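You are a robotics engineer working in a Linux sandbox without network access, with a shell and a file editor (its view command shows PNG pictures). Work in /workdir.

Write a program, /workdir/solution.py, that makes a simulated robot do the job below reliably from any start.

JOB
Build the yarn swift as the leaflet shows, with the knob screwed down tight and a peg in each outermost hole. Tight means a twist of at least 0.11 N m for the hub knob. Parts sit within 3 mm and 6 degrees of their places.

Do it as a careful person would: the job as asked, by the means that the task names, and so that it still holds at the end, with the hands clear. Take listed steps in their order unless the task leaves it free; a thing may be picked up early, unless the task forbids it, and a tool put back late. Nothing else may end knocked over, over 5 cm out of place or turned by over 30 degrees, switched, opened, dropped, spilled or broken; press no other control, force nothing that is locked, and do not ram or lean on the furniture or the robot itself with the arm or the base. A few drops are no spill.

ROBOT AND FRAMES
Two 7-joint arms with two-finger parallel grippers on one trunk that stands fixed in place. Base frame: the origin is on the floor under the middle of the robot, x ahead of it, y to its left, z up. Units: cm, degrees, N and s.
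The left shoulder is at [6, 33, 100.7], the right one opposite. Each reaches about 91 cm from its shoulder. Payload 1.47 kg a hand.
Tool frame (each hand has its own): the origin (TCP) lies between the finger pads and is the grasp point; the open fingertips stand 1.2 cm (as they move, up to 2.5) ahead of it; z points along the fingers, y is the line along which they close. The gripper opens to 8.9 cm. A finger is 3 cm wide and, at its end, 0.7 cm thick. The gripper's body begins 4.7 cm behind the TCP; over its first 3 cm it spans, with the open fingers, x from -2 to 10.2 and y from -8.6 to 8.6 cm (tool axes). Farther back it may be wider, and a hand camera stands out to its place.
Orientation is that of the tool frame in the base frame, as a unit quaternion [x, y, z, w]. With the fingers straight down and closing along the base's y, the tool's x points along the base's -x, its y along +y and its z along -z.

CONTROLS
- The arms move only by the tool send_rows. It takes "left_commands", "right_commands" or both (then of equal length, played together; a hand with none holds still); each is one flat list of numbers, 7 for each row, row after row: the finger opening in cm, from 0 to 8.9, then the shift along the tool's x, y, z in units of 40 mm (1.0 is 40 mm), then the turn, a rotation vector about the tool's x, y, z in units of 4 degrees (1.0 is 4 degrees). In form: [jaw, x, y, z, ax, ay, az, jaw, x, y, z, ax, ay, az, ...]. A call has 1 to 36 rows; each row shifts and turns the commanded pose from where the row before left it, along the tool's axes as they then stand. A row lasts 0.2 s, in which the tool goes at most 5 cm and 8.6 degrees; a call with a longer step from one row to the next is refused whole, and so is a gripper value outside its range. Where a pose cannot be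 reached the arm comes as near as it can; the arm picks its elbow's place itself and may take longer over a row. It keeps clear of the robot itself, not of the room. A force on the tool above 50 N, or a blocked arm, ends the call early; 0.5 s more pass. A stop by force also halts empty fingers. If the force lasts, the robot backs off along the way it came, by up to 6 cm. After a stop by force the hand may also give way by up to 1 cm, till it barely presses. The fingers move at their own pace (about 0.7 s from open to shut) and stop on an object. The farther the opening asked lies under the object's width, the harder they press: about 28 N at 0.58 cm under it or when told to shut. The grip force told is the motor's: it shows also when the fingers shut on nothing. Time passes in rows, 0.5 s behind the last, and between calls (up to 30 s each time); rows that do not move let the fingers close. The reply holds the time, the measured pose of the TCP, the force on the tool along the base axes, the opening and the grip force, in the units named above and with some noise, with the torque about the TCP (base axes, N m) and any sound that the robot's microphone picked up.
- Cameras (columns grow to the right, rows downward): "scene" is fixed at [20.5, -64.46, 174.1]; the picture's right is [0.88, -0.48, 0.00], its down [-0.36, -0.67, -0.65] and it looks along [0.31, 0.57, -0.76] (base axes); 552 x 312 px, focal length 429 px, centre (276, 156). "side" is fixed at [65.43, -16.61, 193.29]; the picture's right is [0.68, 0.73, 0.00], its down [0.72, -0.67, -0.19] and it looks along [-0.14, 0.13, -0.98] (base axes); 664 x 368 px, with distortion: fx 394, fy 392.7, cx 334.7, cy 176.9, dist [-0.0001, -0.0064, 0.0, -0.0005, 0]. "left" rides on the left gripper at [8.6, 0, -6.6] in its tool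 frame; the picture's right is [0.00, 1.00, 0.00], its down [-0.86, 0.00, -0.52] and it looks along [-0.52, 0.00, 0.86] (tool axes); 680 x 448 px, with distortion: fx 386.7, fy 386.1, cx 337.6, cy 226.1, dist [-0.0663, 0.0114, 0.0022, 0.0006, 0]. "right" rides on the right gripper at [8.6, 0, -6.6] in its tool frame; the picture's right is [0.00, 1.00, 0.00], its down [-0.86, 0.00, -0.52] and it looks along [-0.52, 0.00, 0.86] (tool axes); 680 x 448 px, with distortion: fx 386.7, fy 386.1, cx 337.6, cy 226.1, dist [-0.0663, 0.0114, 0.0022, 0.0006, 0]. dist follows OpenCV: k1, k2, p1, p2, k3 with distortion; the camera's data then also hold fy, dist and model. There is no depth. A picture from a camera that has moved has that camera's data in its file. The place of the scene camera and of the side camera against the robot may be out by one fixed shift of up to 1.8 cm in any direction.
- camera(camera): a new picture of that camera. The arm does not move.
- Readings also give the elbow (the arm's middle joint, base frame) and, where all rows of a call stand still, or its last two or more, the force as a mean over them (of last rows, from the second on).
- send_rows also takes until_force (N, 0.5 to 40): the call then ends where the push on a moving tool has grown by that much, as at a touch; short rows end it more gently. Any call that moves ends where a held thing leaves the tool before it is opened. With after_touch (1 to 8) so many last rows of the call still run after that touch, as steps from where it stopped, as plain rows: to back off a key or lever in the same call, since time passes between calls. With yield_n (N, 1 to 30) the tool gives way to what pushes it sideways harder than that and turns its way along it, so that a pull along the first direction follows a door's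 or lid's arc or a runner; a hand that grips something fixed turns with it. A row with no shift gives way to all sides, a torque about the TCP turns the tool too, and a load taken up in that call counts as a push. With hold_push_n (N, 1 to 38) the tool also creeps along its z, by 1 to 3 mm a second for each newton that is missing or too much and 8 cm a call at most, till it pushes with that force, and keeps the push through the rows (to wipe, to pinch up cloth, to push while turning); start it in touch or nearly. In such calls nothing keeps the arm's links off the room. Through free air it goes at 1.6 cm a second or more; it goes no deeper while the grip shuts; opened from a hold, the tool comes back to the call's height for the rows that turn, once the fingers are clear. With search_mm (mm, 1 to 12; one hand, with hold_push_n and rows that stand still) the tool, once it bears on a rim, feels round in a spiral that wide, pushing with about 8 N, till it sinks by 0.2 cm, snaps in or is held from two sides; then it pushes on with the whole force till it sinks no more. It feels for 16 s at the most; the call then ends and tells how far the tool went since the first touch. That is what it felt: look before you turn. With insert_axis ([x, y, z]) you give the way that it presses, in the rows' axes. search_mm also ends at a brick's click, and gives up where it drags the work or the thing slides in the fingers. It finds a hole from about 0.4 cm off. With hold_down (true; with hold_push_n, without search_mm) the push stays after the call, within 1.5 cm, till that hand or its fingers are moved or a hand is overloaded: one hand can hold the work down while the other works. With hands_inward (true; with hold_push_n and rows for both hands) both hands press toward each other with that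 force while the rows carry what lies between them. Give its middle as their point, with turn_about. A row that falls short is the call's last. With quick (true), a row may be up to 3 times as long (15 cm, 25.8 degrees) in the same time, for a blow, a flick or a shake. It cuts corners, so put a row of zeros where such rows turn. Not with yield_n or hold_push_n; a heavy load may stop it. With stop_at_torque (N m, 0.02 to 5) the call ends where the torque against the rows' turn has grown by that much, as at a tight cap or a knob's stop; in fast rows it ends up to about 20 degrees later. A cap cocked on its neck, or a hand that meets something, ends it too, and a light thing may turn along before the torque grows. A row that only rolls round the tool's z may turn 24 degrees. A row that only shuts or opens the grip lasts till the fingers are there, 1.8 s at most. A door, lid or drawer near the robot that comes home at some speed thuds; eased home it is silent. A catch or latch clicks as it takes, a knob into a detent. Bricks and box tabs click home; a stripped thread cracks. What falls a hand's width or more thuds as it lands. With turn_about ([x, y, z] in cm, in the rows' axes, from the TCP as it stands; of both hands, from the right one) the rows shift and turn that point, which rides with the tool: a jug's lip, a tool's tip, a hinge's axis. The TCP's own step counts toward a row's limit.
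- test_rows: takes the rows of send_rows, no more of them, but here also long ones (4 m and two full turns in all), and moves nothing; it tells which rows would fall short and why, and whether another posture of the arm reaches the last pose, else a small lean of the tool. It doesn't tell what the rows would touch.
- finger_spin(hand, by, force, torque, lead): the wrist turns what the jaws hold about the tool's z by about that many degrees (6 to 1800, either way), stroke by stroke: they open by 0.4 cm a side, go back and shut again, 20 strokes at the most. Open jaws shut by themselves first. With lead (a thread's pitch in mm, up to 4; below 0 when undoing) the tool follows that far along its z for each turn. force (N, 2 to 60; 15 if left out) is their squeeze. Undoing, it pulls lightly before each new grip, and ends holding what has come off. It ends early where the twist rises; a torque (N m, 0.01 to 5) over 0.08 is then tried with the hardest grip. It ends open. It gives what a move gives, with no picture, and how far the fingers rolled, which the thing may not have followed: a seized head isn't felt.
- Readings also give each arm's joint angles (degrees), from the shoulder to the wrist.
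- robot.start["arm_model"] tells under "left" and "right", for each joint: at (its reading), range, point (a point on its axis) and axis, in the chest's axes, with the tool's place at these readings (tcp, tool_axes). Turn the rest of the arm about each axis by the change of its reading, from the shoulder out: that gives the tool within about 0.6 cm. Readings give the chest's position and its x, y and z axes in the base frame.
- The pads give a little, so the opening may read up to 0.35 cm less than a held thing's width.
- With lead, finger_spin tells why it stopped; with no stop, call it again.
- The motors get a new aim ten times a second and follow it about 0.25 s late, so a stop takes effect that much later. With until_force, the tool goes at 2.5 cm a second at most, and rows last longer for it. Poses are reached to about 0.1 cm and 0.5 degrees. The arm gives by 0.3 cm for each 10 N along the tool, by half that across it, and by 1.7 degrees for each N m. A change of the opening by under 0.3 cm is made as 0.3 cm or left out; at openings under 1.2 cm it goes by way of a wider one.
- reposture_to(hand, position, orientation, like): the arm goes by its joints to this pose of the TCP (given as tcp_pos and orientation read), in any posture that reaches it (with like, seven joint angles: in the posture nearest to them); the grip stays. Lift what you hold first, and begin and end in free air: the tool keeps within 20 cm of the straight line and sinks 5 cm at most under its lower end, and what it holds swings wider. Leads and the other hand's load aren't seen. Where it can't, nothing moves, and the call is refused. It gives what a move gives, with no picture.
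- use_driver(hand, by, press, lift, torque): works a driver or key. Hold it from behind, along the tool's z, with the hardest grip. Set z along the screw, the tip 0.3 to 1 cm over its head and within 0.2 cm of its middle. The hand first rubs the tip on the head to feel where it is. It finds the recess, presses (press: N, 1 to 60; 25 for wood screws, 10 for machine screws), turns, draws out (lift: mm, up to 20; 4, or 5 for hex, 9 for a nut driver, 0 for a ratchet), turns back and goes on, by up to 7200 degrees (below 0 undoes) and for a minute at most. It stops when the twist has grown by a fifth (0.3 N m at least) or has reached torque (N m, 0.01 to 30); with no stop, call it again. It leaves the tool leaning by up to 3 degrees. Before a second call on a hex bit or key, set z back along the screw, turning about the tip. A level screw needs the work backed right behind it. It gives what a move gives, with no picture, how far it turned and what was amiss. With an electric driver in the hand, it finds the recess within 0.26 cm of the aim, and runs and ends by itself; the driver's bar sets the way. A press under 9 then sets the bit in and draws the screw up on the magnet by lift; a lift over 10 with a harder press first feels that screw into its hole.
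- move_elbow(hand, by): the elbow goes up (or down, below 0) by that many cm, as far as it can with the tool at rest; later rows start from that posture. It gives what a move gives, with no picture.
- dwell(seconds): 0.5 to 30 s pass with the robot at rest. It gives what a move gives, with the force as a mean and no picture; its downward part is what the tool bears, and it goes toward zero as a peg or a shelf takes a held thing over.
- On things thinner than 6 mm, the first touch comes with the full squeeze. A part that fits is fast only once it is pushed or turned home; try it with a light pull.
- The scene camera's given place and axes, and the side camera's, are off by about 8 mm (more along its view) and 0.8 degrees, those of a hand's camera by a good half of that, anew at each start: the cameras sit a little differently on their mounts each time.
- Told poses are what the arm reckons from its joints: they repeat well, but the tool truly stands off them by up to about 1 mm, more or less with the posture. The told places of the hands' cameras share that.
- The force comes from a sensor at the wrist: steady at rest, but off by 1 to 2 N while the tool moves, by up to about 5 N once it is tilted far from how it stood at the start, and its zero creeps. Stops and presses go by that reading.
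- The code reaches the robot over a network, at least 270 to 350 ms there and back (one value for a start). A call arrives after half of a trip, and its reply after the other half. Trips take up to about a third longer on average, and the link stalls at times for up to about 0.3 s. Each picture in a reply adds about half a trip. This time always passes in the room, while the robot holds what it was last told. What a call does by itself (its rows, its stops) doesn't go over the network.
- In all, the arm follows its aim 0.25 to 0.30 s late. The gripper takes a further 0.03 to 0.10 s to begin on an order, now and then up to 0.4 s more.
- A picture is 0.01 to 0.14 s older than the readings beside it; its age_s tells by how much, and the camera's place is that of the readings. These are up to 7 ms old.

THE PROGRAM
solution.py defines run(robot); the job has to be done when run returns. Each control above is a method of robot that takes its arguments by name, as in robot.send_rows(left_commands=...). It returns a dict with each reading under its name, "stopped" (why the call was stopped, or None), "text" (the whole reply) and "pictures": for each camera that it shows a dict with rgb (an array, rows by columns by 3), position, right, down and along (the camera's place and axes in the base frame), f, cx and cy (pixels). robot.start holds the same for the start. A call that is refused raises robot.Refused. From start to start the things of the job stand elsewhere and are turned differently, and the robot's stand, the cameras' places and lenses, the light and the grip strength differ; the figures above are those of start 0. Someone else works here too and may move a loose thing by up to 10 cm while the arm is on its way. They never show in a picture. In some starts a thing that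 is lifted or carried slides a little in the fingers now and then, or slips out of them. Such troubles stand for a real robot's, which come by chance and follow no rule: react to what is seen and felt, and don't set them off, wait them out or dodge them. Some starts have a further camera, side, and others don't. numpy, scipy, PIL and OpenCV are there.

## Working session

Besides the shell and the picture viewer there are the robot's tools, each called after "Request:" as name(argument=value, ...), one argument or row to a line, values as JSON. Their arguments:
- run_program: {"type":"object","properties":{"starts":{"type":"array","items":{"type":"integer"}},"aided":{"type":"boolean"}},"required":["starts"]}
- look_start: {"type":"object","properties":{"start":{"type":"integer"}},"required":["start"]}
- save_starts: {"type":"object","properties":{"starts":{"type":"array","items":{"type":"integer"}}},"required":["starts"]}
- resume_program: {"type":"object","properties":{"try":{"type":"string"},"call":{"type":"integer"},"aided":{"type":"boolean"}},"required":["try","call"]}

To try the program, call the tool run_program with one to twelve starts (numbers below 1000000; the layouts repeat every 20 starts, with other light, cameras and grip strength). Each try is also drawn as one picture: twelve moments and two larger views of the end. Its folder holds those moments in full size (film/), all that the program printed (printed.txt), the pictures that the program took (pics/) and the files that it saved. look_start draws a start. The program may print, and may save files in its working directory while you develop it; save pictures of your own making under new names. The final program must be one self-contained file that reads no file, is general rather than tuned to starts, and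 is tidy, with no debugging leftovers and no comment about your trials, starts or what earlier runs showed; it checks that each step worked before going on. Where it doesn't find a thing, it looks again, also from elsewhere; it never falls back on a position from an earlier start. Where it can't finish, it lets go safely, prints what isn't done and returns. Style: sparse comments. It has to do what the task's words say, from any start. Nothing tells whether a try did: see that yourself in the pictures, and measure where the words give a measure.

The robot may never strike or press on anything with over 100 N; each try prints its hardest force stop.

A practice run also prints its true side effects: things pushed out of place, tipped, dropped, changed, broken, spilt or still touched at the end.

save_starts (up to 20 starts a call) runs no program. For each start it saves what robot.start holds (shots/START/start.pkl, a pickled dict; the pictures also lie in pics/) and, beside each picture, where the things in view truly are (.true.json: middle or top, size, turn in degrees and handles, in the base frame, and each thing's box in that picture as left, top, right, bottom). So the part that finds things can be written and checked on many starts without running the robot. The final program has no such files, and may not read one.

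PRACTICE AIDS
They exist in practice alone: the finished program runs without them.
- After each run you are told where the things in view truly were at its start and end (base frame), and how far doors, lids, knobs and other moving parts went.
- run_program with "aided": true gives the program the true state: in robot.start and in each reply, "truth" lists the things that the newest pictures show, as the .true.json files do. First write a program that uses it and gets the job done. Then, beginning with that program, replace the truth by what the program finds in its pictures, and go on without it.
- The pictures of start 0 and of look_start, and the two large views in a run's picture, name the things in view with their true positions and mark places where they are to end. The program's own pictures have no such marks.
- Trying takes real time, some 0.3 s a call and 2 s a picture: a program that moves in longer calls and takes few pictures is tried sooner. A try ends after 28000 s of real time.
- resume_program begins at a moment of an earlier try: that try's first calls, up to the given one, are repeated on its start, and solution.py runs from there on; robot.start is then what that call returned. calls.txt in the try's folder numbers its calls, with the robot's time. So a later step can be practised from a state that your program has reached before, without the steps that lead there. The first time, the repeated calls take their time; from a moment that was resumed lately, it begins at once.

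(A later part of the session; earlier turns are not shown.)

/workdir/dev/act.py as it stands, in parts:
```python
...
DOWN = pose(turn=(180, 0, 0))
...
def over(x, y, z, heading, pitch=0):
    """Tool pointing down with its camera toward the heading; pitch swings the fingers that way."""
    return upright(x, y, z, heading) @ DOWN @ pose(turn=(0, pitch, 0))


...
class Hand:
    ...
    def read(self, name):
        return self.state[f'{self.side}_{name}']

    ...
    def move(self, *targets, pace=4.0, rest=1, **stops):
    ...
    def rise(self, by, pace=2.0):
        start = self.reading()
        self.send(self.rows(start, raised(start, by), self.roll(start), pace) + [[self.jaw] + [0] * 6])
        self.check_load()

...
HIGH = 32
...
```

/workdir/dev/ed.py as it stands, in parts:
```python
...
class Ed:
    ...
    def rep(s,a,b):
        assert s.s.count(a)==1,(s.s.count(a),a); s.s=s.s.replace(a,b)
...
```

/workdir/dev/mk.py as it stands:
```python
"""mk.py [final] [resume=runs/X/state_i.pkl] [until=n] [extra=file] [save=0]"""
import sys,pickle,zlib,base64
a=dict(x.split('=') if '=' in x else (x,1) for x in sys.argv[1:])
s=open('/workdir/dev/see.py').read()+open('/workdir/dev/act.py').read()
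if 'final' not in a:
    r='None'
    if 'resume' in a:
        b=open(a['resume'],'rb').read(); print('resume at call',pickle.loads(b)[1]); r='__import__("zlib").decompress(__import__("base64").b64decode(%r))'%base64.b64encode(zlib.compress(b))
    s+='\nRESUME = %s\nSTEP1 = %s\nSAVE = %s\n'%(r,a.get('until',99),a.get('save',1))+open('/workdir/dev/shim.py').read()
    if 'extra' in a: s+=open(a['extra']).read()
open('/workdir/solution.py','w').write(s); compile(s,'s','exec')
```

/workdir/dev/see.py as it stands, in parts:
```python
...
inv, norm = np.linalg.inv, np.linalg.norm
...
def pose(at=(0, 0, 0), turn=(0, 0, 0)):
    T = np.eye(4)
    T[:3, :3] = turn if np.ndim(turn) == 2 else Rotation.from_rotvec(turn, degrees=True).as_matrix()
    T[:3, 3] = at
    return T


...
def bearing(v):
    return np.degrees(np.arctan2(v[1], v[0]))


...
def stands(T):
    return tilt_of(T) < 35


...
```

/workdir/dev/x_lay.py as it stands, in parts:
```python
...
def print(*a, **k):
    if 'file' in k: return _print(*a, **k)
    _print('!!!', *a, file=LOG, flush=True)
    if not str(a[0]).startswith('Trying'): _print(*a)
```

```bash
cd /workdir; ls runs/044_start2 | head -30; ls runs/044_start2 | wc -l; grep -n "EXP\|!!!" runs/044_start2/log.txt | head -40; tail -60 runs/044_start2/calls.txt | cut -c1-220; cat dev/shim.py
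```

```text
calls.txt
film
film.png
log.txt
pics
printed.txt
solution.py
state_0.pkl
state_1.pkl
state_2.pkl
state_3.pkl
state_4.pkl
state_5.pkl
state_6.pkl
state_7.pkl
state_8.pkl
state_9.pkl
v_0012.pkl
v_0014.pkl
v_0019.pkl
v_0021.pkl
v_0023.pkl
v_0025.pkl
v_0027.pkl
v_0038.pkl
v_0040.pkl
v_0042.pkl
v_0044.pkl
v_0046.pkl
v_0048.pkl
101
371:!!! ODD STOP stopped in row 10 (right hand): the torque grew by the amount asked; the commanded pose is now the measured one
630:EXP lay tight [ 2.8  1.  -1.3] right
637:!!! Trying to put in peg 4: EXP laid
640:!!! ODD STOP stopped in row 2 (right hand): the arm was blocked (arm near the robot's body); the commanded pose is now the measured one
643:!!! Trying to put in peg 4: the right hand fell short of its pose (out of reach)
645:!!! ODD STOP stopped in row 2 (right hand): the arm was blocked (arm near the robot's body); the commanded pose is now the measured one
647:!!! ODD STOP stopped in row 1 (right hand): the arm was blocked (arm near the robot's body); the commanded pose is now the measured one
650:!!! Trying to put in peg 4: the right hand fell short of its pose (out of reach)
652:!!! ODD STOP stopped in row 1 (right hand): the arm was blocked (arm near the robot's body); the commanded pose is now the measured one
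656:!!! Trying to put in peg 4: the right hand fell short of its pose (out of reach)
658:!!! ODD STOP stopped in row 2 (right hand): the arm was blocked (arm near the robot's body); the commanded pose is now the measured one
662:!!! Trying to put in peg 4: the right hand fell short of its pose (out of reach)
664:!!! ODD STOP stopped in row 2 (right hand): the arm was blocked (arm near the robot's body); the commanded pose is now the measured one
668:!!! Trying to put in peg 4: the right hand fell short of its pose (out of reach)
670:!!! ODD STOP stopped in row 2 (right hand): the arm was blocked (arm near the robot's body); the commanded pose is now the measured one
674:!!! Trying to put in peg 4: the right hand fell short of its pose (out of reach)
676:!!! ODD STOP stopped in row 1 (right hand): the arm was blocked (arm near the robot's body); the commanded pose is now the measured one
680:!!! Trying to put in peg 4: the right hand fell short of its pose (out of reach)
682:!!! ODD STOP stopped in row 2 (right hand): the arm was blocked (arm near the robot's body); the commanded pose is now the measured one
686:!!! Trying to put in peg 4: the right hand fell short of its pose (out of reach)
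688:!!! ODD STOP stopped in row 1 (right hand): the arm was blocked (arm near the robot's body); the commanded pose is now the measured one
692:!!! Trying to put in peg 4: the right hand fell short of its pose (out of reach)
694:!!! ODD STOP stopped in row 1 (right hand): the arm was blocked (arm near the robot's body); the commanded pose is now the measured one
698:!!! Trying to put in peg 4: the right hand fell short of its pose (out of reach)
700:!!! ODD STOP stopped in row 1 (right hand): the arm was blocked (arm near the robot's body); the commanded pose is now the measured one
704:!!! Trying to put in peg 4: the right hand fell short of its pose (out of reach)
706:!!! ODD STOP stopped in row 1 (right hand): the arm was blocked (arm near the robot's body); the commanded pose is now the measured one
710:!!! Trying to put in peg 4: the right hand fell short of its pose (out of reach)
712:!!! ODD STOP stopped in row 2 (right hand): the arm was blocked (arm near the robot's body); the commanded pose is now the measured one
716:!!! Trying to put in peg 4: the right hand fell short of its pose (out of reach)
718:!!! ODD STOP stopped in row 1 (right hand): the arm was blocked (arm near the robot's body); the commanded pose is now the measured one
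720:!!! ODD STOP stopped in row 1 (right hand): the arm was blocked (arm near the robot's body); the commanded pose is now the measured one
723:!!! Trying to put in peg 4: the right hand fell short of its pose (out of reach)
725:!!! ODD STOP stopped in row 2 (right hand): the arm was blocked (arm near the robot's body); the commanded pose is now the measured one
727:!!! ODD STOP stopped in row 1 (right hand): the arm was blocked (arm near the robot's body); the commanded pose is now the measured one
730:!!! Trying to put in peg 4: the right hand fell short of its pose (out of reach)
732:!!! ODD STOP stopped in row 1 (right hand): the arm was blocked (arm near the robot's body); the commanded pose is now the measured one
734:!!! ODD STOP stopped in row 1 (right hand): the arm was blocked (arm near the robot's body); the commanded pose is now the measured one
737:!!! Trying to withdraw: the right hand fell short of its pose (out of reach)
739:!!! ODD STOP stopped in row 2 (right hand): the arm was blocked (arm near the robot's body); the commanded pose is now the measured one
297 727.1 s send_rows
298 728.3 s send_rows
299 729.4 s send_rows
300 730.6 s send_rows
301 731.7 s send_rows
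302 732.8 s send_rows
303 733.9 s send_rows
304 734.9 s send_rows
305 736.0 s send_rows
306 737.0 s send_rows
307 738.0 s send_rows
308 739.1 s send_rows
309 740.2 s send_rows
310 741.2 s send_rows
311 742.2 s send_rows
312 743.3 s send_rows
313 744.3 s send_rows
314 745.3 s send_rows
315 746.3 s send_rows
316 747.4 s send_rows
317 748.4 s send_rows
318 749.5 s send_rows
319 750.6 s send_rows
320 751.7 s send_rows
321 752.7 s send_rows
322 753.7 s send_rows
323 754.7 s send_rows
324 755.8 s send_rows
325 756.8 s send_rows
326 757.8 s send_rows
327 758.8 s send_rows
328 759.9 s send_rows
329 761.0 s send_rows
330 762.0 s send_rows
331 763.0 s send_rows
332 764.1 s send_rows
333 765.2 s send_rows
334 766.3 s send_rows
335 767.4 s send_rows
336 768.5 s send_rows
337 769.6 s send_rows
338 770.6 s send_rows
339 771.9 s send_rows
340 772.9 s send_rows
341 774.0 s send_rows
342 775.1 s send_rows
343 776.4 s send_rows
344 777.5 s send_rows
345 778.6 s send_rows
346 779.6 s send_rows
347 780.9 s send_rows
348 782.0 s send_rows
349 783.0 s send_rows
350 784.1 s send_rows
351 785.1 s send_rows
352 786.2 s send_rows
353 787.3 s send_rows
354 788.3 s send_rows
355 789.6 s send_rows
356 790.6 s send_rows


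# ---- development shim ----
import pickle, time, traceback, os
np.set_printoptions(precision=2, suppress=True, linewidth=200)
LOG = open('log.txt', 'w')
def log(*a): print(*a, file=LOG, flush=True)
class Spy:
    def __init__(s, r): s.r = r; s.start = r.start; s.Refused = r.Refused; s.n = CALL0; s.truth = {}; s.clock = 0
    def __getattr__(s, k):
        f = getattr(s.r, k)
        def g(**kw):
            out = f(**kw); s.n += 1; s.clock = out.get('clock', s.clock)
            if k == 'camera': s.seen = out.get('truth'); s.pic = out['pictures'][kw['camera']]
            elif k != 'test_rows':
                h = kw.get('hand') or ('left' if 'left_commands' in kw else 'right')
                n = len(kw.get(h + '_commands', [])) // 7
                if out['stopped'] and 'FORCE' not in out['stopped'] and not any(w in out['stopped'] for w in ('force on the tool changed', 'it sank', 'twist at')): log('!!! ODD STOP', out['stopped'][:200])
                if out.get('sound') or out.get('sounds') or 'thud' in out['text'] or 'crack' in out['text']: log('!!! SOUND', [l[:100] for l in out['text'].splitlines() if 'sound' in l or 'thud' in l or 'crack' in l])
                log(f'  #{s.n} {s.clock:.0f}s {k[:6]} {h[0]} n={n}', out[h + '_tcp_pos'], 'F', out[h + '_force'], 'open', out[h + '_opening'], 'j', [round(a) for a in out[h + '_joint angles']], {a: out[a] for a in ('fingers rolled', 'strokes') if a in out} or '', 'STOP ' + out['stopped'].replace('the force on the tool changed by as much as was asked','FORCE')[:150 if 'search_mm' in kw or k[0] == 'f' else 45] if out['stopped'] else '')
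            return out
        return g
def fmt(T): return f'{T[:3,3]} hd {heading_of(T):.1f} tilt {min(tilt_of(T),180-tilt_of(T)):.1f}'
TRUE = {'foot': 'foot', 'spacer': 'spacer', 'washer': 'washer', 'knob': 'knob', 'peg': 'peg'}
def truth(part, T):
    c = [t for t in SPY.seen or [] if TRUE.get(part.name, 'swift arm') in t['name']]
    if not c: return ''
    t = min(c, key=lambda t: norm(np.array(t['centre'][:2]) - T[:2, 3]))
    return f"true {t['centre'][:2]} z {t['foot_top_z'][0]} yaw {t['yaw']} tilt {t['tilt']}"
_look = Hand.look
def look(self):
    v = _look(self); v.n = SPY.n
    fr = traceback.extract_stack()[-2]
    log(f'#{SPY.n} look {self.side[0]} in {fr.name}', fmt(v.tool))
    if self.part and SPY.seen:
        c = [t for t in SPY.seen if TRUE.get(self.part.name, 'swift arm') in t['name']]
        if c:
            t = min(c, key=lambda t: norm(t['centre'] - v.tool[:3, 3])); log('    HELD', self.part.name[-6:], apply(inv(v.tool), t['centre']), 'tilt', t['tilt'])
    if SAVE:
        pic = dict(SPY.pic); pic['rgb'] = cv2.imencode('.png', pic['rgb'])[1]
        pickle.dump(dict(pic=pic, mount=self.mount, lens_place=self.lens_place, truth=SPY.seen, where=fr.name, side=self.side, part=self.part and self.part.name, held=self.held, opening=self.read('opening'), hub=JOB.hub, floor=JOB.floor, cross=JOB.cross), open(f'v_{SPY.n:04d}.pkl', 'wb'))
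    return v
Hand.look = look
_fit = View.fit
def fit(self, part, T, sigma, gate=0.8):
    f = _fit(self, part, T, sigma, gate); st = [x.name for x in traceback.extract_stack()[-6:-1]]; who = st[-2] if st[-1] == 'fit_loose' else st[-1]
    if who not in ('find', 'find_arms', 'calibrate', 'fit_any_way', '<listcomp>', '<genexpr>'):
        D = inv(T) @ f.pose
        log(f'    {who} {part.name[-6:]} {fmt(f.pose)} d {D[:3,3]} {rotvec(D)} sc {f.score:.0f} su {f.support:.2f} h {len(f.holes)}', truth(part, f.pose))
    return f
View.fit = fit
_any = View.fit_any_way
def fit_any_way(self, part, xy, floor):
    f = _any(self, part, xy, floor); log(f'    any_way {part.name} seed {xy} {fmt(f.pose)} axis {f.pose[:3,2]} sc {f.score:.0f} su {f.support:.2f}', truth(part, f.pose)); return f
View.fit_any_way = fit_any_way
_solve = solve
def solve(residual, sigma, *a, **k):
    x, e = _solve(residual, sigma, *a, **k)
    if residual.__name__ == 'scatter': log('    calib', x, 'std %.3f' % e.std())
    return x, e
_survey = Job.survey
def survey(self, *a, **k):
    _survey(self, *a, **k); log('board', fmt(self.board))
    for p, L in self.loose.items(): log('   ', p.name, [fmt(T) for T in L])
Job.survey = survey
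_touch = Job.touch_foot
def touch_foot(self, *a):
    T = _touch(self, *a); log('    touched floor', fmt(T)); return T
Job.touch_foot = touch_foot
def dump(job):
    names = lambda p: p and p.name
    d = {k: v for k, v in vars(job).items() if k not in ('robot', 'hands', 'loose', 'built')}
    d['loose'] = {p.name: L for p, L in job.loose.items()}; d['built'] = [p.name for p in job.built]
    d['hands'] = [{k: (names(v) if k == 'part' else v) for k, v in vars(h).items() if k not in ('robot', 'state')} for h in job.hands]
    return d
_attempt = Job.attempt
STEP = -1
def attempt(self, name, step, done):
    global STEP
    STEP += 1
    if STEP < STEP0: return True
    if STEP >= STEP1: return False
    log(f'=== step {STEP} {name} at call {SPY.n}')
    pickle.dump((STEP, SPY.n, dump(self)), open(f'state_{STEP}.pkl', 'wb'))
    return _attempt(self, name, step, done)
Job.attempt = attempt
_overview = Job.overview
def overview(self):
    v = _overview(self); log('    overview hub', fmt(self.hub), 'cross %.1f' % self.cross, self.pegged); return v
Job.overview = overview
_swing = Job.swing
def swing(self, turn):
    log('    SWING', turn); _swing(self, turn)
Job.swing = swing
_feel = Job.feel_top
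def feel_top(self, *a):
    z = _feel(self, *a); log('    felt top %.2f' % z); return z
Job.feel_top = feel_top
_print = print
def print(*a, **k):
    _print(*a, **k)
    if 'file' not in k: _print('!!!', *a, file=LOG, flush=True)
STEP0 = CALL0 = VERBOSE = 0
def run(robot):
    global SPY, JOB, STEP0, CALL0
    if RESUME: STEP0, CALL0, d = pickle.loads(RESUME)
    SPY = Spy(robot)
    if RESUME:
        SPY.start = {**SPY.r.dwell(seconds=0.5), 'pictures': {h: dict(position=[0, 0, 0], right=[1, 0, 0], down=[0, 1, 0], along=[0, 0, 1]) for h in ('left', 'right')}, 'chest position': [0, 0, 100.7], 'arm_model': {'left': {'point': [[6, 33, 0]]}, 'right': {'point': [[6, -33, 0]]}}}; SPY.n += 1
    JOB = job = Job(SPY)
    if RESUME:
        P = {p.name: p for p in job.loose}
        for h, v in zip(job.hands, d.pop('hands')): h.lens_place = CAMERA; vars(h).update(v); h.part = P.get(h.part)
        job.loose = {P[k]: v for k, v in d.pop('loose').items()}; job.built = {P[k] for k in d.pop('built')}
        vars(job).update(d); job.tight = job.tight or STEP0 > 5
    t = time.time()
    try: job.build()
    except Exception: log('!!!', traceback.format_exc()[-600:]); print(traceback.format_exc().splitlines()[-1])
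    print('calls', SPY.n, 'clock %.0f' % SPY.clock, 'real %.0f' % (time.time() - t))
# forced drops: DROPS = [(part name, share of the first long carry)], each used once
DROPS = []
_send = Hand.send
def send(self, rows, **stops):
    st = [x.name for x in traceback.extract_stack()[-6:-1]]
    if self.part and DROPS and DROPS[0][0] in self.part.name and 'travel' in st and ('fit_peg' == st[-3] or 'put_on_post' == st[-3]):
        i = int(len(rows) * DROPS.pop(0)[1]); log('    FORCED DROP at row', i, 'of', len(rows))
        _send(self, rows[:i] + [[6.5] + r[1:] for r in rows[i:i + 3]], **stops)
        _send(self, [[6.5] + [0] * 6] * 3); _send(self, [[0] * 7])
        return True
    return _send(self, rows, **stops)
Hand.send = send
```

```bash
cd /workdir; sed -n 622,660p runs/044_start2/log.txt | cut -c1-260; tail -8 runs/044_start2/log.txt | cut -c1-260; grep -l "near the robot" runs/*/log.txt runs/*/printed.txt
```

```text
#278 look r in pick [ 53.39 -30.12  88.3 ] hd 25.0 tilt 0.0
    HELD peg [-0.12  0.03  5.1 ] tilt 1
    in_hand peg [ 53.37 -30.05  78.42] hd 25.0 tilt 0.7 d [ 0.06  0.07 -0.  ] [ 0.7  -0.04 -0.  ] sc 246 su 0.63 h 0 true [53.3, -30.2] z 78.4 yaw 90.0 tilt 1
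    in_hand peg [ 53.38 -30.05  78.42] hd 25.0 tilt 0.7 d [-0.33  0.07 -0.  ] [ 0.7  -0.07 -0.  ] sc 246 su 0.63 h 0 true [53.3, -30.2] z 78.4 yaw 90.0 tilt 1
    in_hand peg [ 53.37 -30.05  78.42] hd 25.0 tilt 0.7 d [ 0.07  0.07 -0.4 ] [ 0.71 -0.03 -0.  ] sc 246 su 0.63 h 0 true [53.3, -30.2] z 78.4 yaw 90.0 tilt 1
    in_hand peg [ 53.35 -30.06  78.4 ] hd 25.0 tilt 0.6 d [ 0.44  0.07 -0.02] [ 0.69 -0.06 -0.  ] sc 245 su 0.63 h 0 true [53.3, -30.2] z 78.4 yaw 90.0 tilt 1
    in_hand peg [ 53.36 -30.06  78.4 ] hd 25.0 tilt 0.7 d [0.05 0.07 0.38] [ 0.69 -0.1  -0.  ] sc 246 su 0.63 h 0 true [53.3, -30.2] z 78.4 yaw 90.0 tilt 1
    in_hand peg [ 53.38 -30.06  78.38] hd 25.0 tilt 0.8 d [ 0.07  0.07 -0.04] [ 0.67 -0.42  0.  ] sc 246 su 0.63 h 0 true [53.3, -30.2] z 78.4 yaw 90.0 tilt 1
EXP lay tight [ 2.8  1.  -1.3] right
  #279 697s send_r r n=8 [53.28, -30.15, 107.37] F [-0.3, -0.2, -0.2] open 2.08 j [49, -1, -45, 101, -1, 80, -21]  
  #280 700s repost r n=0 [42.89, -24.94, 107.26] F [-0.5, 0.1, -0.6] open 2.08 j [-14, -62, 48, 168, 75, 5, -32]  
  #281 704s send_r r n=12 [43.0, -24.91, 81.88] F [-0.6, 0.0, -0.4] open 2.08 j [20, 43, 9, 167, 28, -95, 9]  
  #282 708s send_r r n=16 [43.03, -24.89, 79.61] F [-0.6, -0.3, -0.1] open 2.08 j [30, 49, -1, 164, 28, -95, 17]  
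  #283 709s send_r r n=1 [43.03, -24.89, 79.61] F [-0.6, -0.2, -0.2] open 4.99 j [30, 49, -1, 164, 28, -95, 17]  
  #284 711s send_r r n=5 [42.95, -24.87, 85.63] F [-0.5, -0.2, -0.5] open 4.99 j [31, 30, 1, 172, 30, -85, 12]  
!!! Trying to put in peg 4: EXP laid
  #285 712s send_r r n=1 [42.97, -24.87, 85.62] F [-0.5, -0.3, -0.5] open 6.21 j [31, 30, 1, 172, 30, -85, 12]  
  #286 714s send_r r n=4 [43.0, -24.87, 89.63] F [-0.6, -0.2, -0.5] open 6.21 j [32, 14, 2, 176, 34, -74, 6]  
!!! ODD STOP stopped in row 2 (right hand): the arm was blocked (arm near the robot's body); the commanded pose is now the measured one
  #287 716s send_r r n=7 [43.03, -24.91, 90.53] F [-0.4, -0.4, -0.6] open 6.21 j [4, 13, 32, 176, 37, -75, -2]  STOP stopped in row 2 (right hand): the arm was bl
  #288 717s send_r r n=11 [42.89, -26.24, 91.08] F [-0.8, -0.2, -0.2] open 6.21 j [1, 5, 32, 178, 35, -67, 0]  
!!! Trying to put in peg 4: the right hand fell short of its pose (out of reach)
  #289 718s send_r r n=1 [42.86, -26.21, 91.06] F [-0.6, -0.2, -0.5] open 7.39 j [1, 5, 32, 178, 35, -67, 0]  
!!! ODD STOP stopped in row 2 (right hand): the arm was blocked (arm near the robot's body); the commanded pose is now the measured one
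  #290 719s send_r r n=4 [42.88, -26.22, 91.08] F [-0.5, -0.3, -0.4] open 7.39 j [1, 5, 32, 178, 35, -67, 0]  STOP stopped in row 2 (right hand): the arm was bl
!!! ODD STOP stopped in row 1 (right hand): the arm was blocked (arm near the robot's body); the commanded pose is now the measured one
  #291 720s send_r r n=7 [42.86, -26.22, 91.05] F [-0.5, -0.2, -0.5] open 7.39 j [1, 5, 32, 178, 35, -67, 0]  STOP stopped in row 1 (right hand): the arm was bl
  #292 721s send_r r n=11 [42.86, -26.35, 91.06] F [-0.4, -0.2, -0.4] open 7.39 j [1, 5, 32, 178, 34, -67, 0]  
!!! Trying to put in peg 4: the right hand fell short of its pose (out of reach)
  #293 722s send_r r n=1 [42.86, -26.35, 91.07] F [-0.4, -0.2, -0.5] open 8.61 j [1, 5, 32, 178, 35, -67, 0]  
!!! ODD STOP stopped in row 1 (right hand): the arm was blocked (arm near the robot's body); the commanded pose is now the measured one
  #294 724s send_r r n=4 [42.87, -26.34, 91.07] F [-0.6, -0.2, -0.3] open 8.61 j [1, 5, 32, 178, 34, -67, 0]  STOP stopped in row 1 (right hand): the arm was bl
  #295 724s send_r r n=7 [42.83, -26.34, 91.19] F [-0.5, -0.2, -0.4] open 8.61 j [1, 4, 32, 178, 35, -67, 0]  
  #296 726s send_r r n=11 [42.84, -26.34, 91.19] F [-0.5, -0.3, -0.2] open 8.61 j [1, 4, 32, 178, 35, -67, 0]  
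!!! Trying to put in peg 4: the right hand fell short of its pose (out of reach)
  #297 727s send_r r n=1 [42.84, -26.34, 91.19] F [-0.5, -0.2, -0.4] open 8.88 j [1, 4, 32, 178, 35, -67, 0]  
!!! ODD STOP stopped in row 2 (right hand): the arm was blocked (arm near the robot's body); the commanded pose is now the measured one
  #298 728s send_r r n=4 [42.88, -26.36, 91.32] F [-0.5, -0.3, -0.5] open 8.88 j [1, 4, 32, 178, 35, -66, 0]  STOP stopped in row 2 (right hand): the arm was bl
  #299 729s send_r r n=7 [42.87, -26.37, 91.3] F [-0.6, -0.3, -0.5] open 8.88 j [1, 4, 32, 179, 35, -66, 0]  
!!! ODD STOP stopped in row 1 (right hand): the arm was blocked (arm near the robot's body); the commanded pose is now the measured one
  #354 788s send_r r n=4 [42.92, -26.43, 91.44] F [-0.4, -0.1, -0.4] open 8.88 j [1, 3, 32, 179, 34, -66, 0]  STOP stopped in row 1 (right hand): the arm was bl
!!! ODD STOP stopped in row 1 (right hand): the arm was blocked (arm near the robot's body); the commanded pose is now the measured one
  #355 790s send_r r n=7 [42.92, -26.44, 91.47] F [-0.6, -0.1, -0.4] open 8.88 j [1, 3, 32, 179, 34, -66, 0]  STOP stopped in row 1 (right hand): the arm was bl
  #356 791s send_r r n=11 [42.91, -26.44, 91.44] F [-0.6, 0.0, -0.5] open 8.88 j [1, 3, 32, 179, 34, -66, 0]  
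!!! Trying to withdraw: the right hand fell short of its pose (out of reach)
!!! Not done: put in peg 4
!!! calls 356 clock 791 real 861
runs/044_start2/log.txt
```

View /workdir/runs/044_start2/film.png

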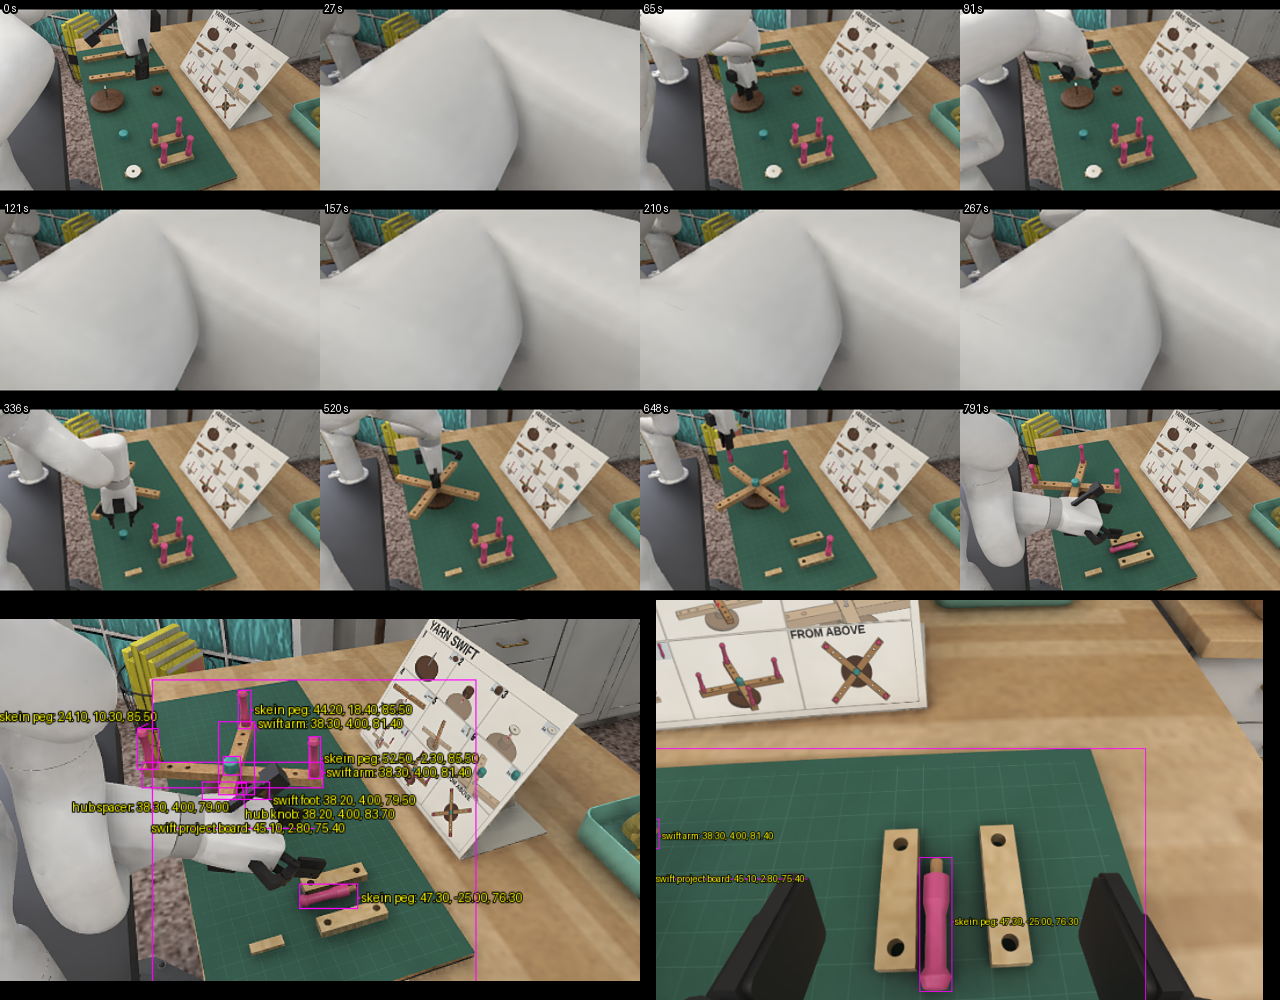

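```bash
cd /workdir; cat dev/ed.py; python - <<'E'
import sys; sys.path.insert(0,'dev')
from ed import Ed
with Ed('act') as e:
    e.rep("""        hand.rise(max(0.5, self.floor + HIGH - hand.pose()[2, 3]), pace=3)
        if hand.pose()[2, 3] > self.floor + 20:
""","""        hand.rise(max(0.5, self.floor + HIGH - hand.pose()[2, 3]), pace=3)
        T = hand.pose()
        if T[2, 3] < self.floor + 20 and not stands(T @ DOWN):
            # A leaning hand near the body folds the arm up; pointing down, it has room to rise.
            hand.move(over(*T[:2, 3], self.floor + HIGH, bearing(T[:, 1]) - 90), pace=2.0)
        if hand.pose()[2, 3] > self.floor + 20:
""")
    e.rep("return room - 0.3 * max(abs(norm(out) - 55) - 6, 0)","return room - 0.8 * max(abs(norm(out) - 55) - 6, 0)")
E
python - <<'E'
import sys; sys.path.insert(0,'/workdir/dev')
s=open('/workdir/dev/see.py').read()+open('/workdir/dev/act.py').read(); exec(s)
for h in (0,40,-120):
    for p in (0,60):
        T=over(1,2,3,h,p); print(h,p,bearing(T[:,1])-90, T[:3,2].round(2), stands(T@DOWN))
E
python dev/mk.py resume=runs/044_start2/state_9.pkl
```

```text
"""edit helpers: with Ed('act') as e: e.rep(a,b); e.body(name,new)"""
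import re
class Ed:
    def __init__(s,n): s.f='/workdir/dev/%s.py'%n; s.s=open(s.f).read()
    def __enter__(s): return s
    def __exit__(s,t,*a):
        if t is None: open(s.f,'w').write(s.s)
    def rep(s,a,b):
        assert s.s.count(a)==1,(s.s.count(a),a); s.s=s.s.replace(a,b)
    def span(s,name):
        m=list(re.finditer(r'    def %s\(self.*?(?=\n    (def |# [A-Z][^.\n]*\n\n|@)|\n\n\n|\Z)'%name,s.s,re.S)); assert len(m)==1,(name,len(m)); return m[0]
    def body(s,name,new):
        m=s.span(name); tail='\n' if m.group(0).endswith('\n') else ''
        s.s=s.s[:m.start()]+new.strip('\n')+tail+s.s[m.end():]
    def drop(s,name):
        m=s.span(name); s.s=s.s[:m.start()]+s.s[m.end()+1:]
    def before(s,name,new):
        m=s.span(name); s.s=s.s[:m.start()]+new.strip('\n')+'\n\n'+s.s[m.start():]
0 0 -180.0 [ 0. -0. -1.] True
0 60 -180.0 [ 0.87 -0.   -0.5 ] False
40 0 -140.0 [ 0. -0. -1.] True
40 60 -140.0 [ 0.66  0.56 -0.5 ] False
-120 0 60.00000000000003 [-0.  0. -1.] True
-120 60 60.00000000000003 [-0.43 -0.75 -0.5 ] False
resume at call 263
```

```bash
cd /workdir; sed -i 's/self.floor + HIGH, bearing(T\[:, 1\]) - 90), pace=2.0)/self.floor + HIGH, bearing(T[:, 1]) + 90), pace=2.0)/' dev/act.py; grep -n "bearing(T\[:, 1\])" dev/act.py; python dev/mk.py resume=runs/044_start2/state_9.pkl
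```

```text
63:        return wrap(bearing(T[:, 1]) + 90 - bearing(T[:3, 3] - self.shoulder))
324:            hand.move(over(*T[:2, 3], self.floor + HIGH, bearing(T[:, 1]) + 90), pace=2.0)
resume at call 263
```

Request:
resume_program(
  try="044_start2",
  call=291,
  aided=true,
)

```text
start 2: the program ran to its end; ended at 969 s after 128 calls; force stops 0; side effects: none; picture: runs/045_start2/film.png
truly, at the start (base frame, cm): swift foot middle [34.2, 3.3, 79.5], turned -32.0 degrees; hub spacer middle [54.2, 2.7, 76.4], turned -136.0 degrees; slip washer middle [35.8, -30.3, 76.3], turned 90.0 degrees; swift arm middle [46.2, 17.8, 76.2], turned 175.0 degrees; swift arm middle [45.4, 35.8, 76.2], turned -180.0 degrees; skein peg middle [45.2, -22.2, 80.1], turned 90.0 degrees; skein peg middle [53.2, -22.1, 80.1], turned 90.0 degrees; skein peg middle [45.3, -30.2, 80.1], turned 90.0 degrees; skein peg middle [53.3, -30.1, 80.1], turned 90.0 degrees; hub knob middle [36.2, -15.6, 76.5], turned -53.0 degrees; swift project board middle [45.1, 2.8, 75.4], turned -90.0 degrees; yarn swift leaflet middle [81.0, -2.5, 87.3], turned -88.0 degrees
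truly, at the end (base frame, cm): swift foot middle [38.2, 4.0, 79.5], turned -42.0 degrees; hub spacer middle [38.3, 4.0, 79.0], turned -131.0 degrees; slip washer middle [38.3, 4.0, 80.3], turned 60.0 degrees; swift arm middle [38.3, 4.0, 81.4], turned -173.0 degrees; swift arm middle [38.3, 4.0, 81.4], turned 98.0 degrees; skein peg middle [53.7, 5.8, 85.5], turned 167.0 degrees; skein peg middle [36.2, 19.4, 85.5], turned 81.0 degrees; skein peg middle [22.9, 2.3, 85.5], turned -148.0 degrees; skein peg middle [40.3, -11.3, 85.5], turned 40.0 degrees; hub knob middle [38.2, 4.0, 83.7], turned -32.0 degrees
Trying to put in peg 4: the peg is not where it was
Trying to put in peg 4: the fingers met something on the way to the peg
The yarn swift is built.
calls 391 clock 969 real 276
```

```bash
cd /workdir; cp old/final_v5.py solution.py; grep -n "#\|!!!" runs/045_start2/log.txt | head -24 | cut -c1-200; grep -n '!!!' runs/045_start2/log.txt | cut -c1-200; python -m pyflakes dev/see.py 2>&1 | head; python dev/mk.py final; python -m pyflakes solution.py; awk 'length>130' solution.py | wc -l; grep -n "#" solution.py; cp solution.py old/final_v6.py
```

```text
3:!!! ODD STOP stopped in row 1 (right hand): the arm was blocked (arm near the robot's body); the commanded pose is now the measured one
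4:  #265 723s send_r r n=7 [42.87, -26.24, 91.07] F [-0.6, -0.2, -0.4] open 4.19 j [1, 5, 32, 178, 35, -67, 0]  STOP stopped in row 1 (right hand): the arm was bl
5:  #266 726s send_r r n=10 [42.89, -26.29, 107.35] F [-0.2, -0.1, -0.2] open 4.19 j [-39, -27, 38, 119, 17, 84, -4]  
6:  #267 729s repost r n=0 [28.68, -0.43, 107.3] F [-0.3, -0.1, -0.2] open 4.19 j [53, -16, 2, 116, 0, 80, 29]  
7:  #268 731s send_r r n=6 [28.8, -0.56, 86.69] F [-0.3, 0.1, -0.2] open 4.19 j [51, -5, 4, 141, 1, 44, 28]  
8:  #269 736s send_r r n=16 [28.76, -0.52, 83.65] F [-0.4, -0.1, 0.0] open 4.19 j [51, -2, 4, 143, 1, 39, 28]  
9:  #270 739s send_r r n=12 [34.84, -6.04, 83.68] F [-0.6, 0.0, -0.2] open 4.19 j [46, -2, -3, 143, 0, 39, -28]  
10:  #271 740s send_r r n=4 [34.83, -5.95, 87.69] F [-0.4, -0.1, -0.2] open 4.19 j [46, -7, -2, 140, 0, 46, -28]  
11:  #272 743s send_r r n=9 [36.77, 0.18, 111.39] F [-0.7, 0.3, -0.2] open 8.88 j [51, -26, -8, 129, 13, 50, -32]  
12:#273 look r in overview [ 36.78   0.29 111.38] hd 68.7 tilt 31.0
16:  #274 746s send_r r n=9 [34.33, 3.34, 111.34] F [-0.7, 0.1, -0.4] open 8.88 j [30, -22, 28, 121, -16, 58, 56]  
17:#275 look r in overview [ 34.33   3.43 111.3 ] hd 7.7 tilt 31.0
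21:  #276 750s send_r r n=11 [53.2, -29.99, 89.93] F [-0.3, 0.0, 0.1] open 3.92 j [9, 5, -6, 122, 1, 53, 42]  
22:#277 look r in hover [ 53.19 -29.86  89.9 ] hd -39.8 tilt 0.3
24:!!! Trying to put in peg 4: the peg is not where it was
25:  #278 752s send_r r n=1 [53.17, -29.94, 89.95] F [-0.2, 0.0, -0.1] open 5.12 j [9, 5, -6, 122, 1, 53, 42]  
26:  #279 754s send_r r n=4 [53.16, -29.95, 93.95] F [-0.3, 0.0, -0.1] open 5.12 j [9, 2, -6, 119, 1, 59, 43]  
27:  #280 756s send_r r n=6 [53.13, -29.93, 107.4] F [-0.2, 0.0, -0.1] open 5.12 j [9, -1, -6, 101, 0, 81, 43]  
28:  #281 759s repost r n=0 [38.11, -65.91, 107.37] F [-0.2, 0.0, -0.1] open 5.12 j [-35, -4, -10, 104, -1, 80, -25]  
29:  #282 760s send_r r n=2 [37.99, -66.19, 107.38] F [-0.6, 0.0, 0.0] open 5.12 j [-35, -3, -11, 103, 0, 80, -26]  
30:  #283 766s send_r r n=17 [34.25, 3.35, 111.19] F [-0.5, -0.1, -0.5] open 8.88 j [-18, -49, 57, 120, 28, 62, 23]  
31:#284 look r in overview [ 34.27   3.45 111.21] hd 7.9 tilt 30.9
35:  #285 768s send_r r n=2 [34.3, 3.44, 111.29] F [-0.5, -0.2, -0.2] open 8.88 j [-18, -48, 57, 120, 28, 62, 23]  
36:#286 look r in overview [ 34.29   3.53 111.3 ] hd 7.9 tilt 30.9
3:!!! ODD STOP stopped in row 1 (right hand): the arm was blocked (arm near the robot's body); the commanded pose is now the measured one
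24:!!! Trying to put in peg 4: the peg is not where it was
80:!!! Trying to put in peg 4: the fingers met something on the way to the peg
258:!!! The yarn swift is built.
259:!!! calls 391 clock 969 real 276
python3.13: No module named pyflakes
0
23:# Geometry
93:# The parts
140:# Seeing
389:# Moving
542:# The job
584:    # What stands where
674:    # Getting about
709:            # A leaning hand near the body folds the arm up; pointing down, it has room to rise.
750:    # Picking up
848:            # The fingers ride up over a flat part on the bare mat unless they start in touch with the mat.
884:            # Its outline is lost against the foot, but its hole tells whether it has moved.
992:    # The foot
1069:    # Looking at the work
1133:            # It does not show against the foot, so the fingers feel for it.
1143:    # Putting on
1191:                # The fingertips reach below it and come to rest on the spacer first.
1241:    # The pegs
1312:            # A pin that slips in as the hand eases off is pushed on: pulled back, it would jam and lift the work.
1352:    # The whole
python3.13: No module named pyflakes
```

View /workdir/runs/045_start2/film.png

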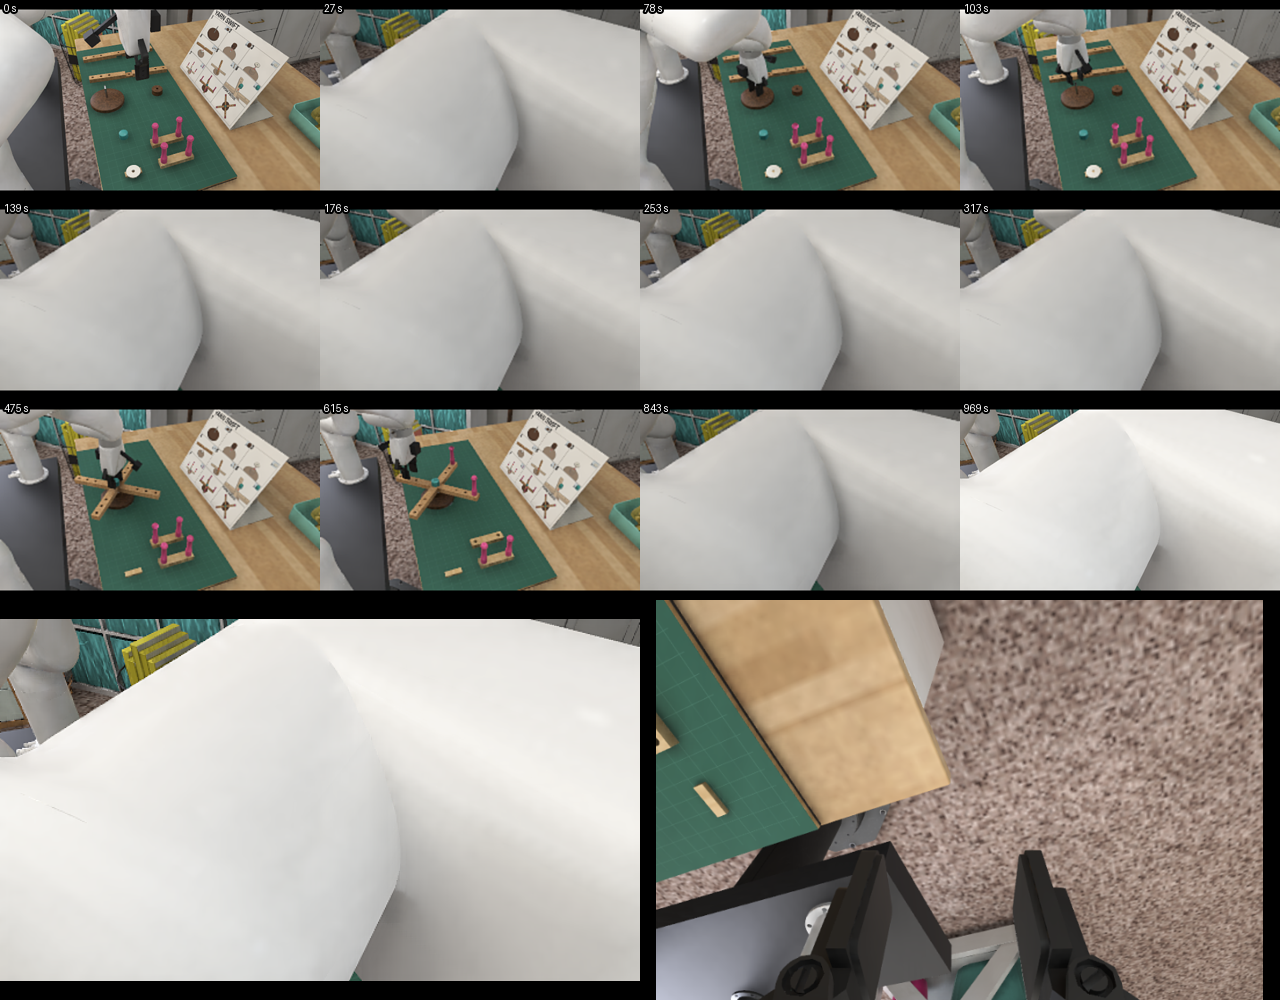

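```bash
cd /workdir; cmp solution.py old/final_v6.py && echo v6
```

```text
v6
```

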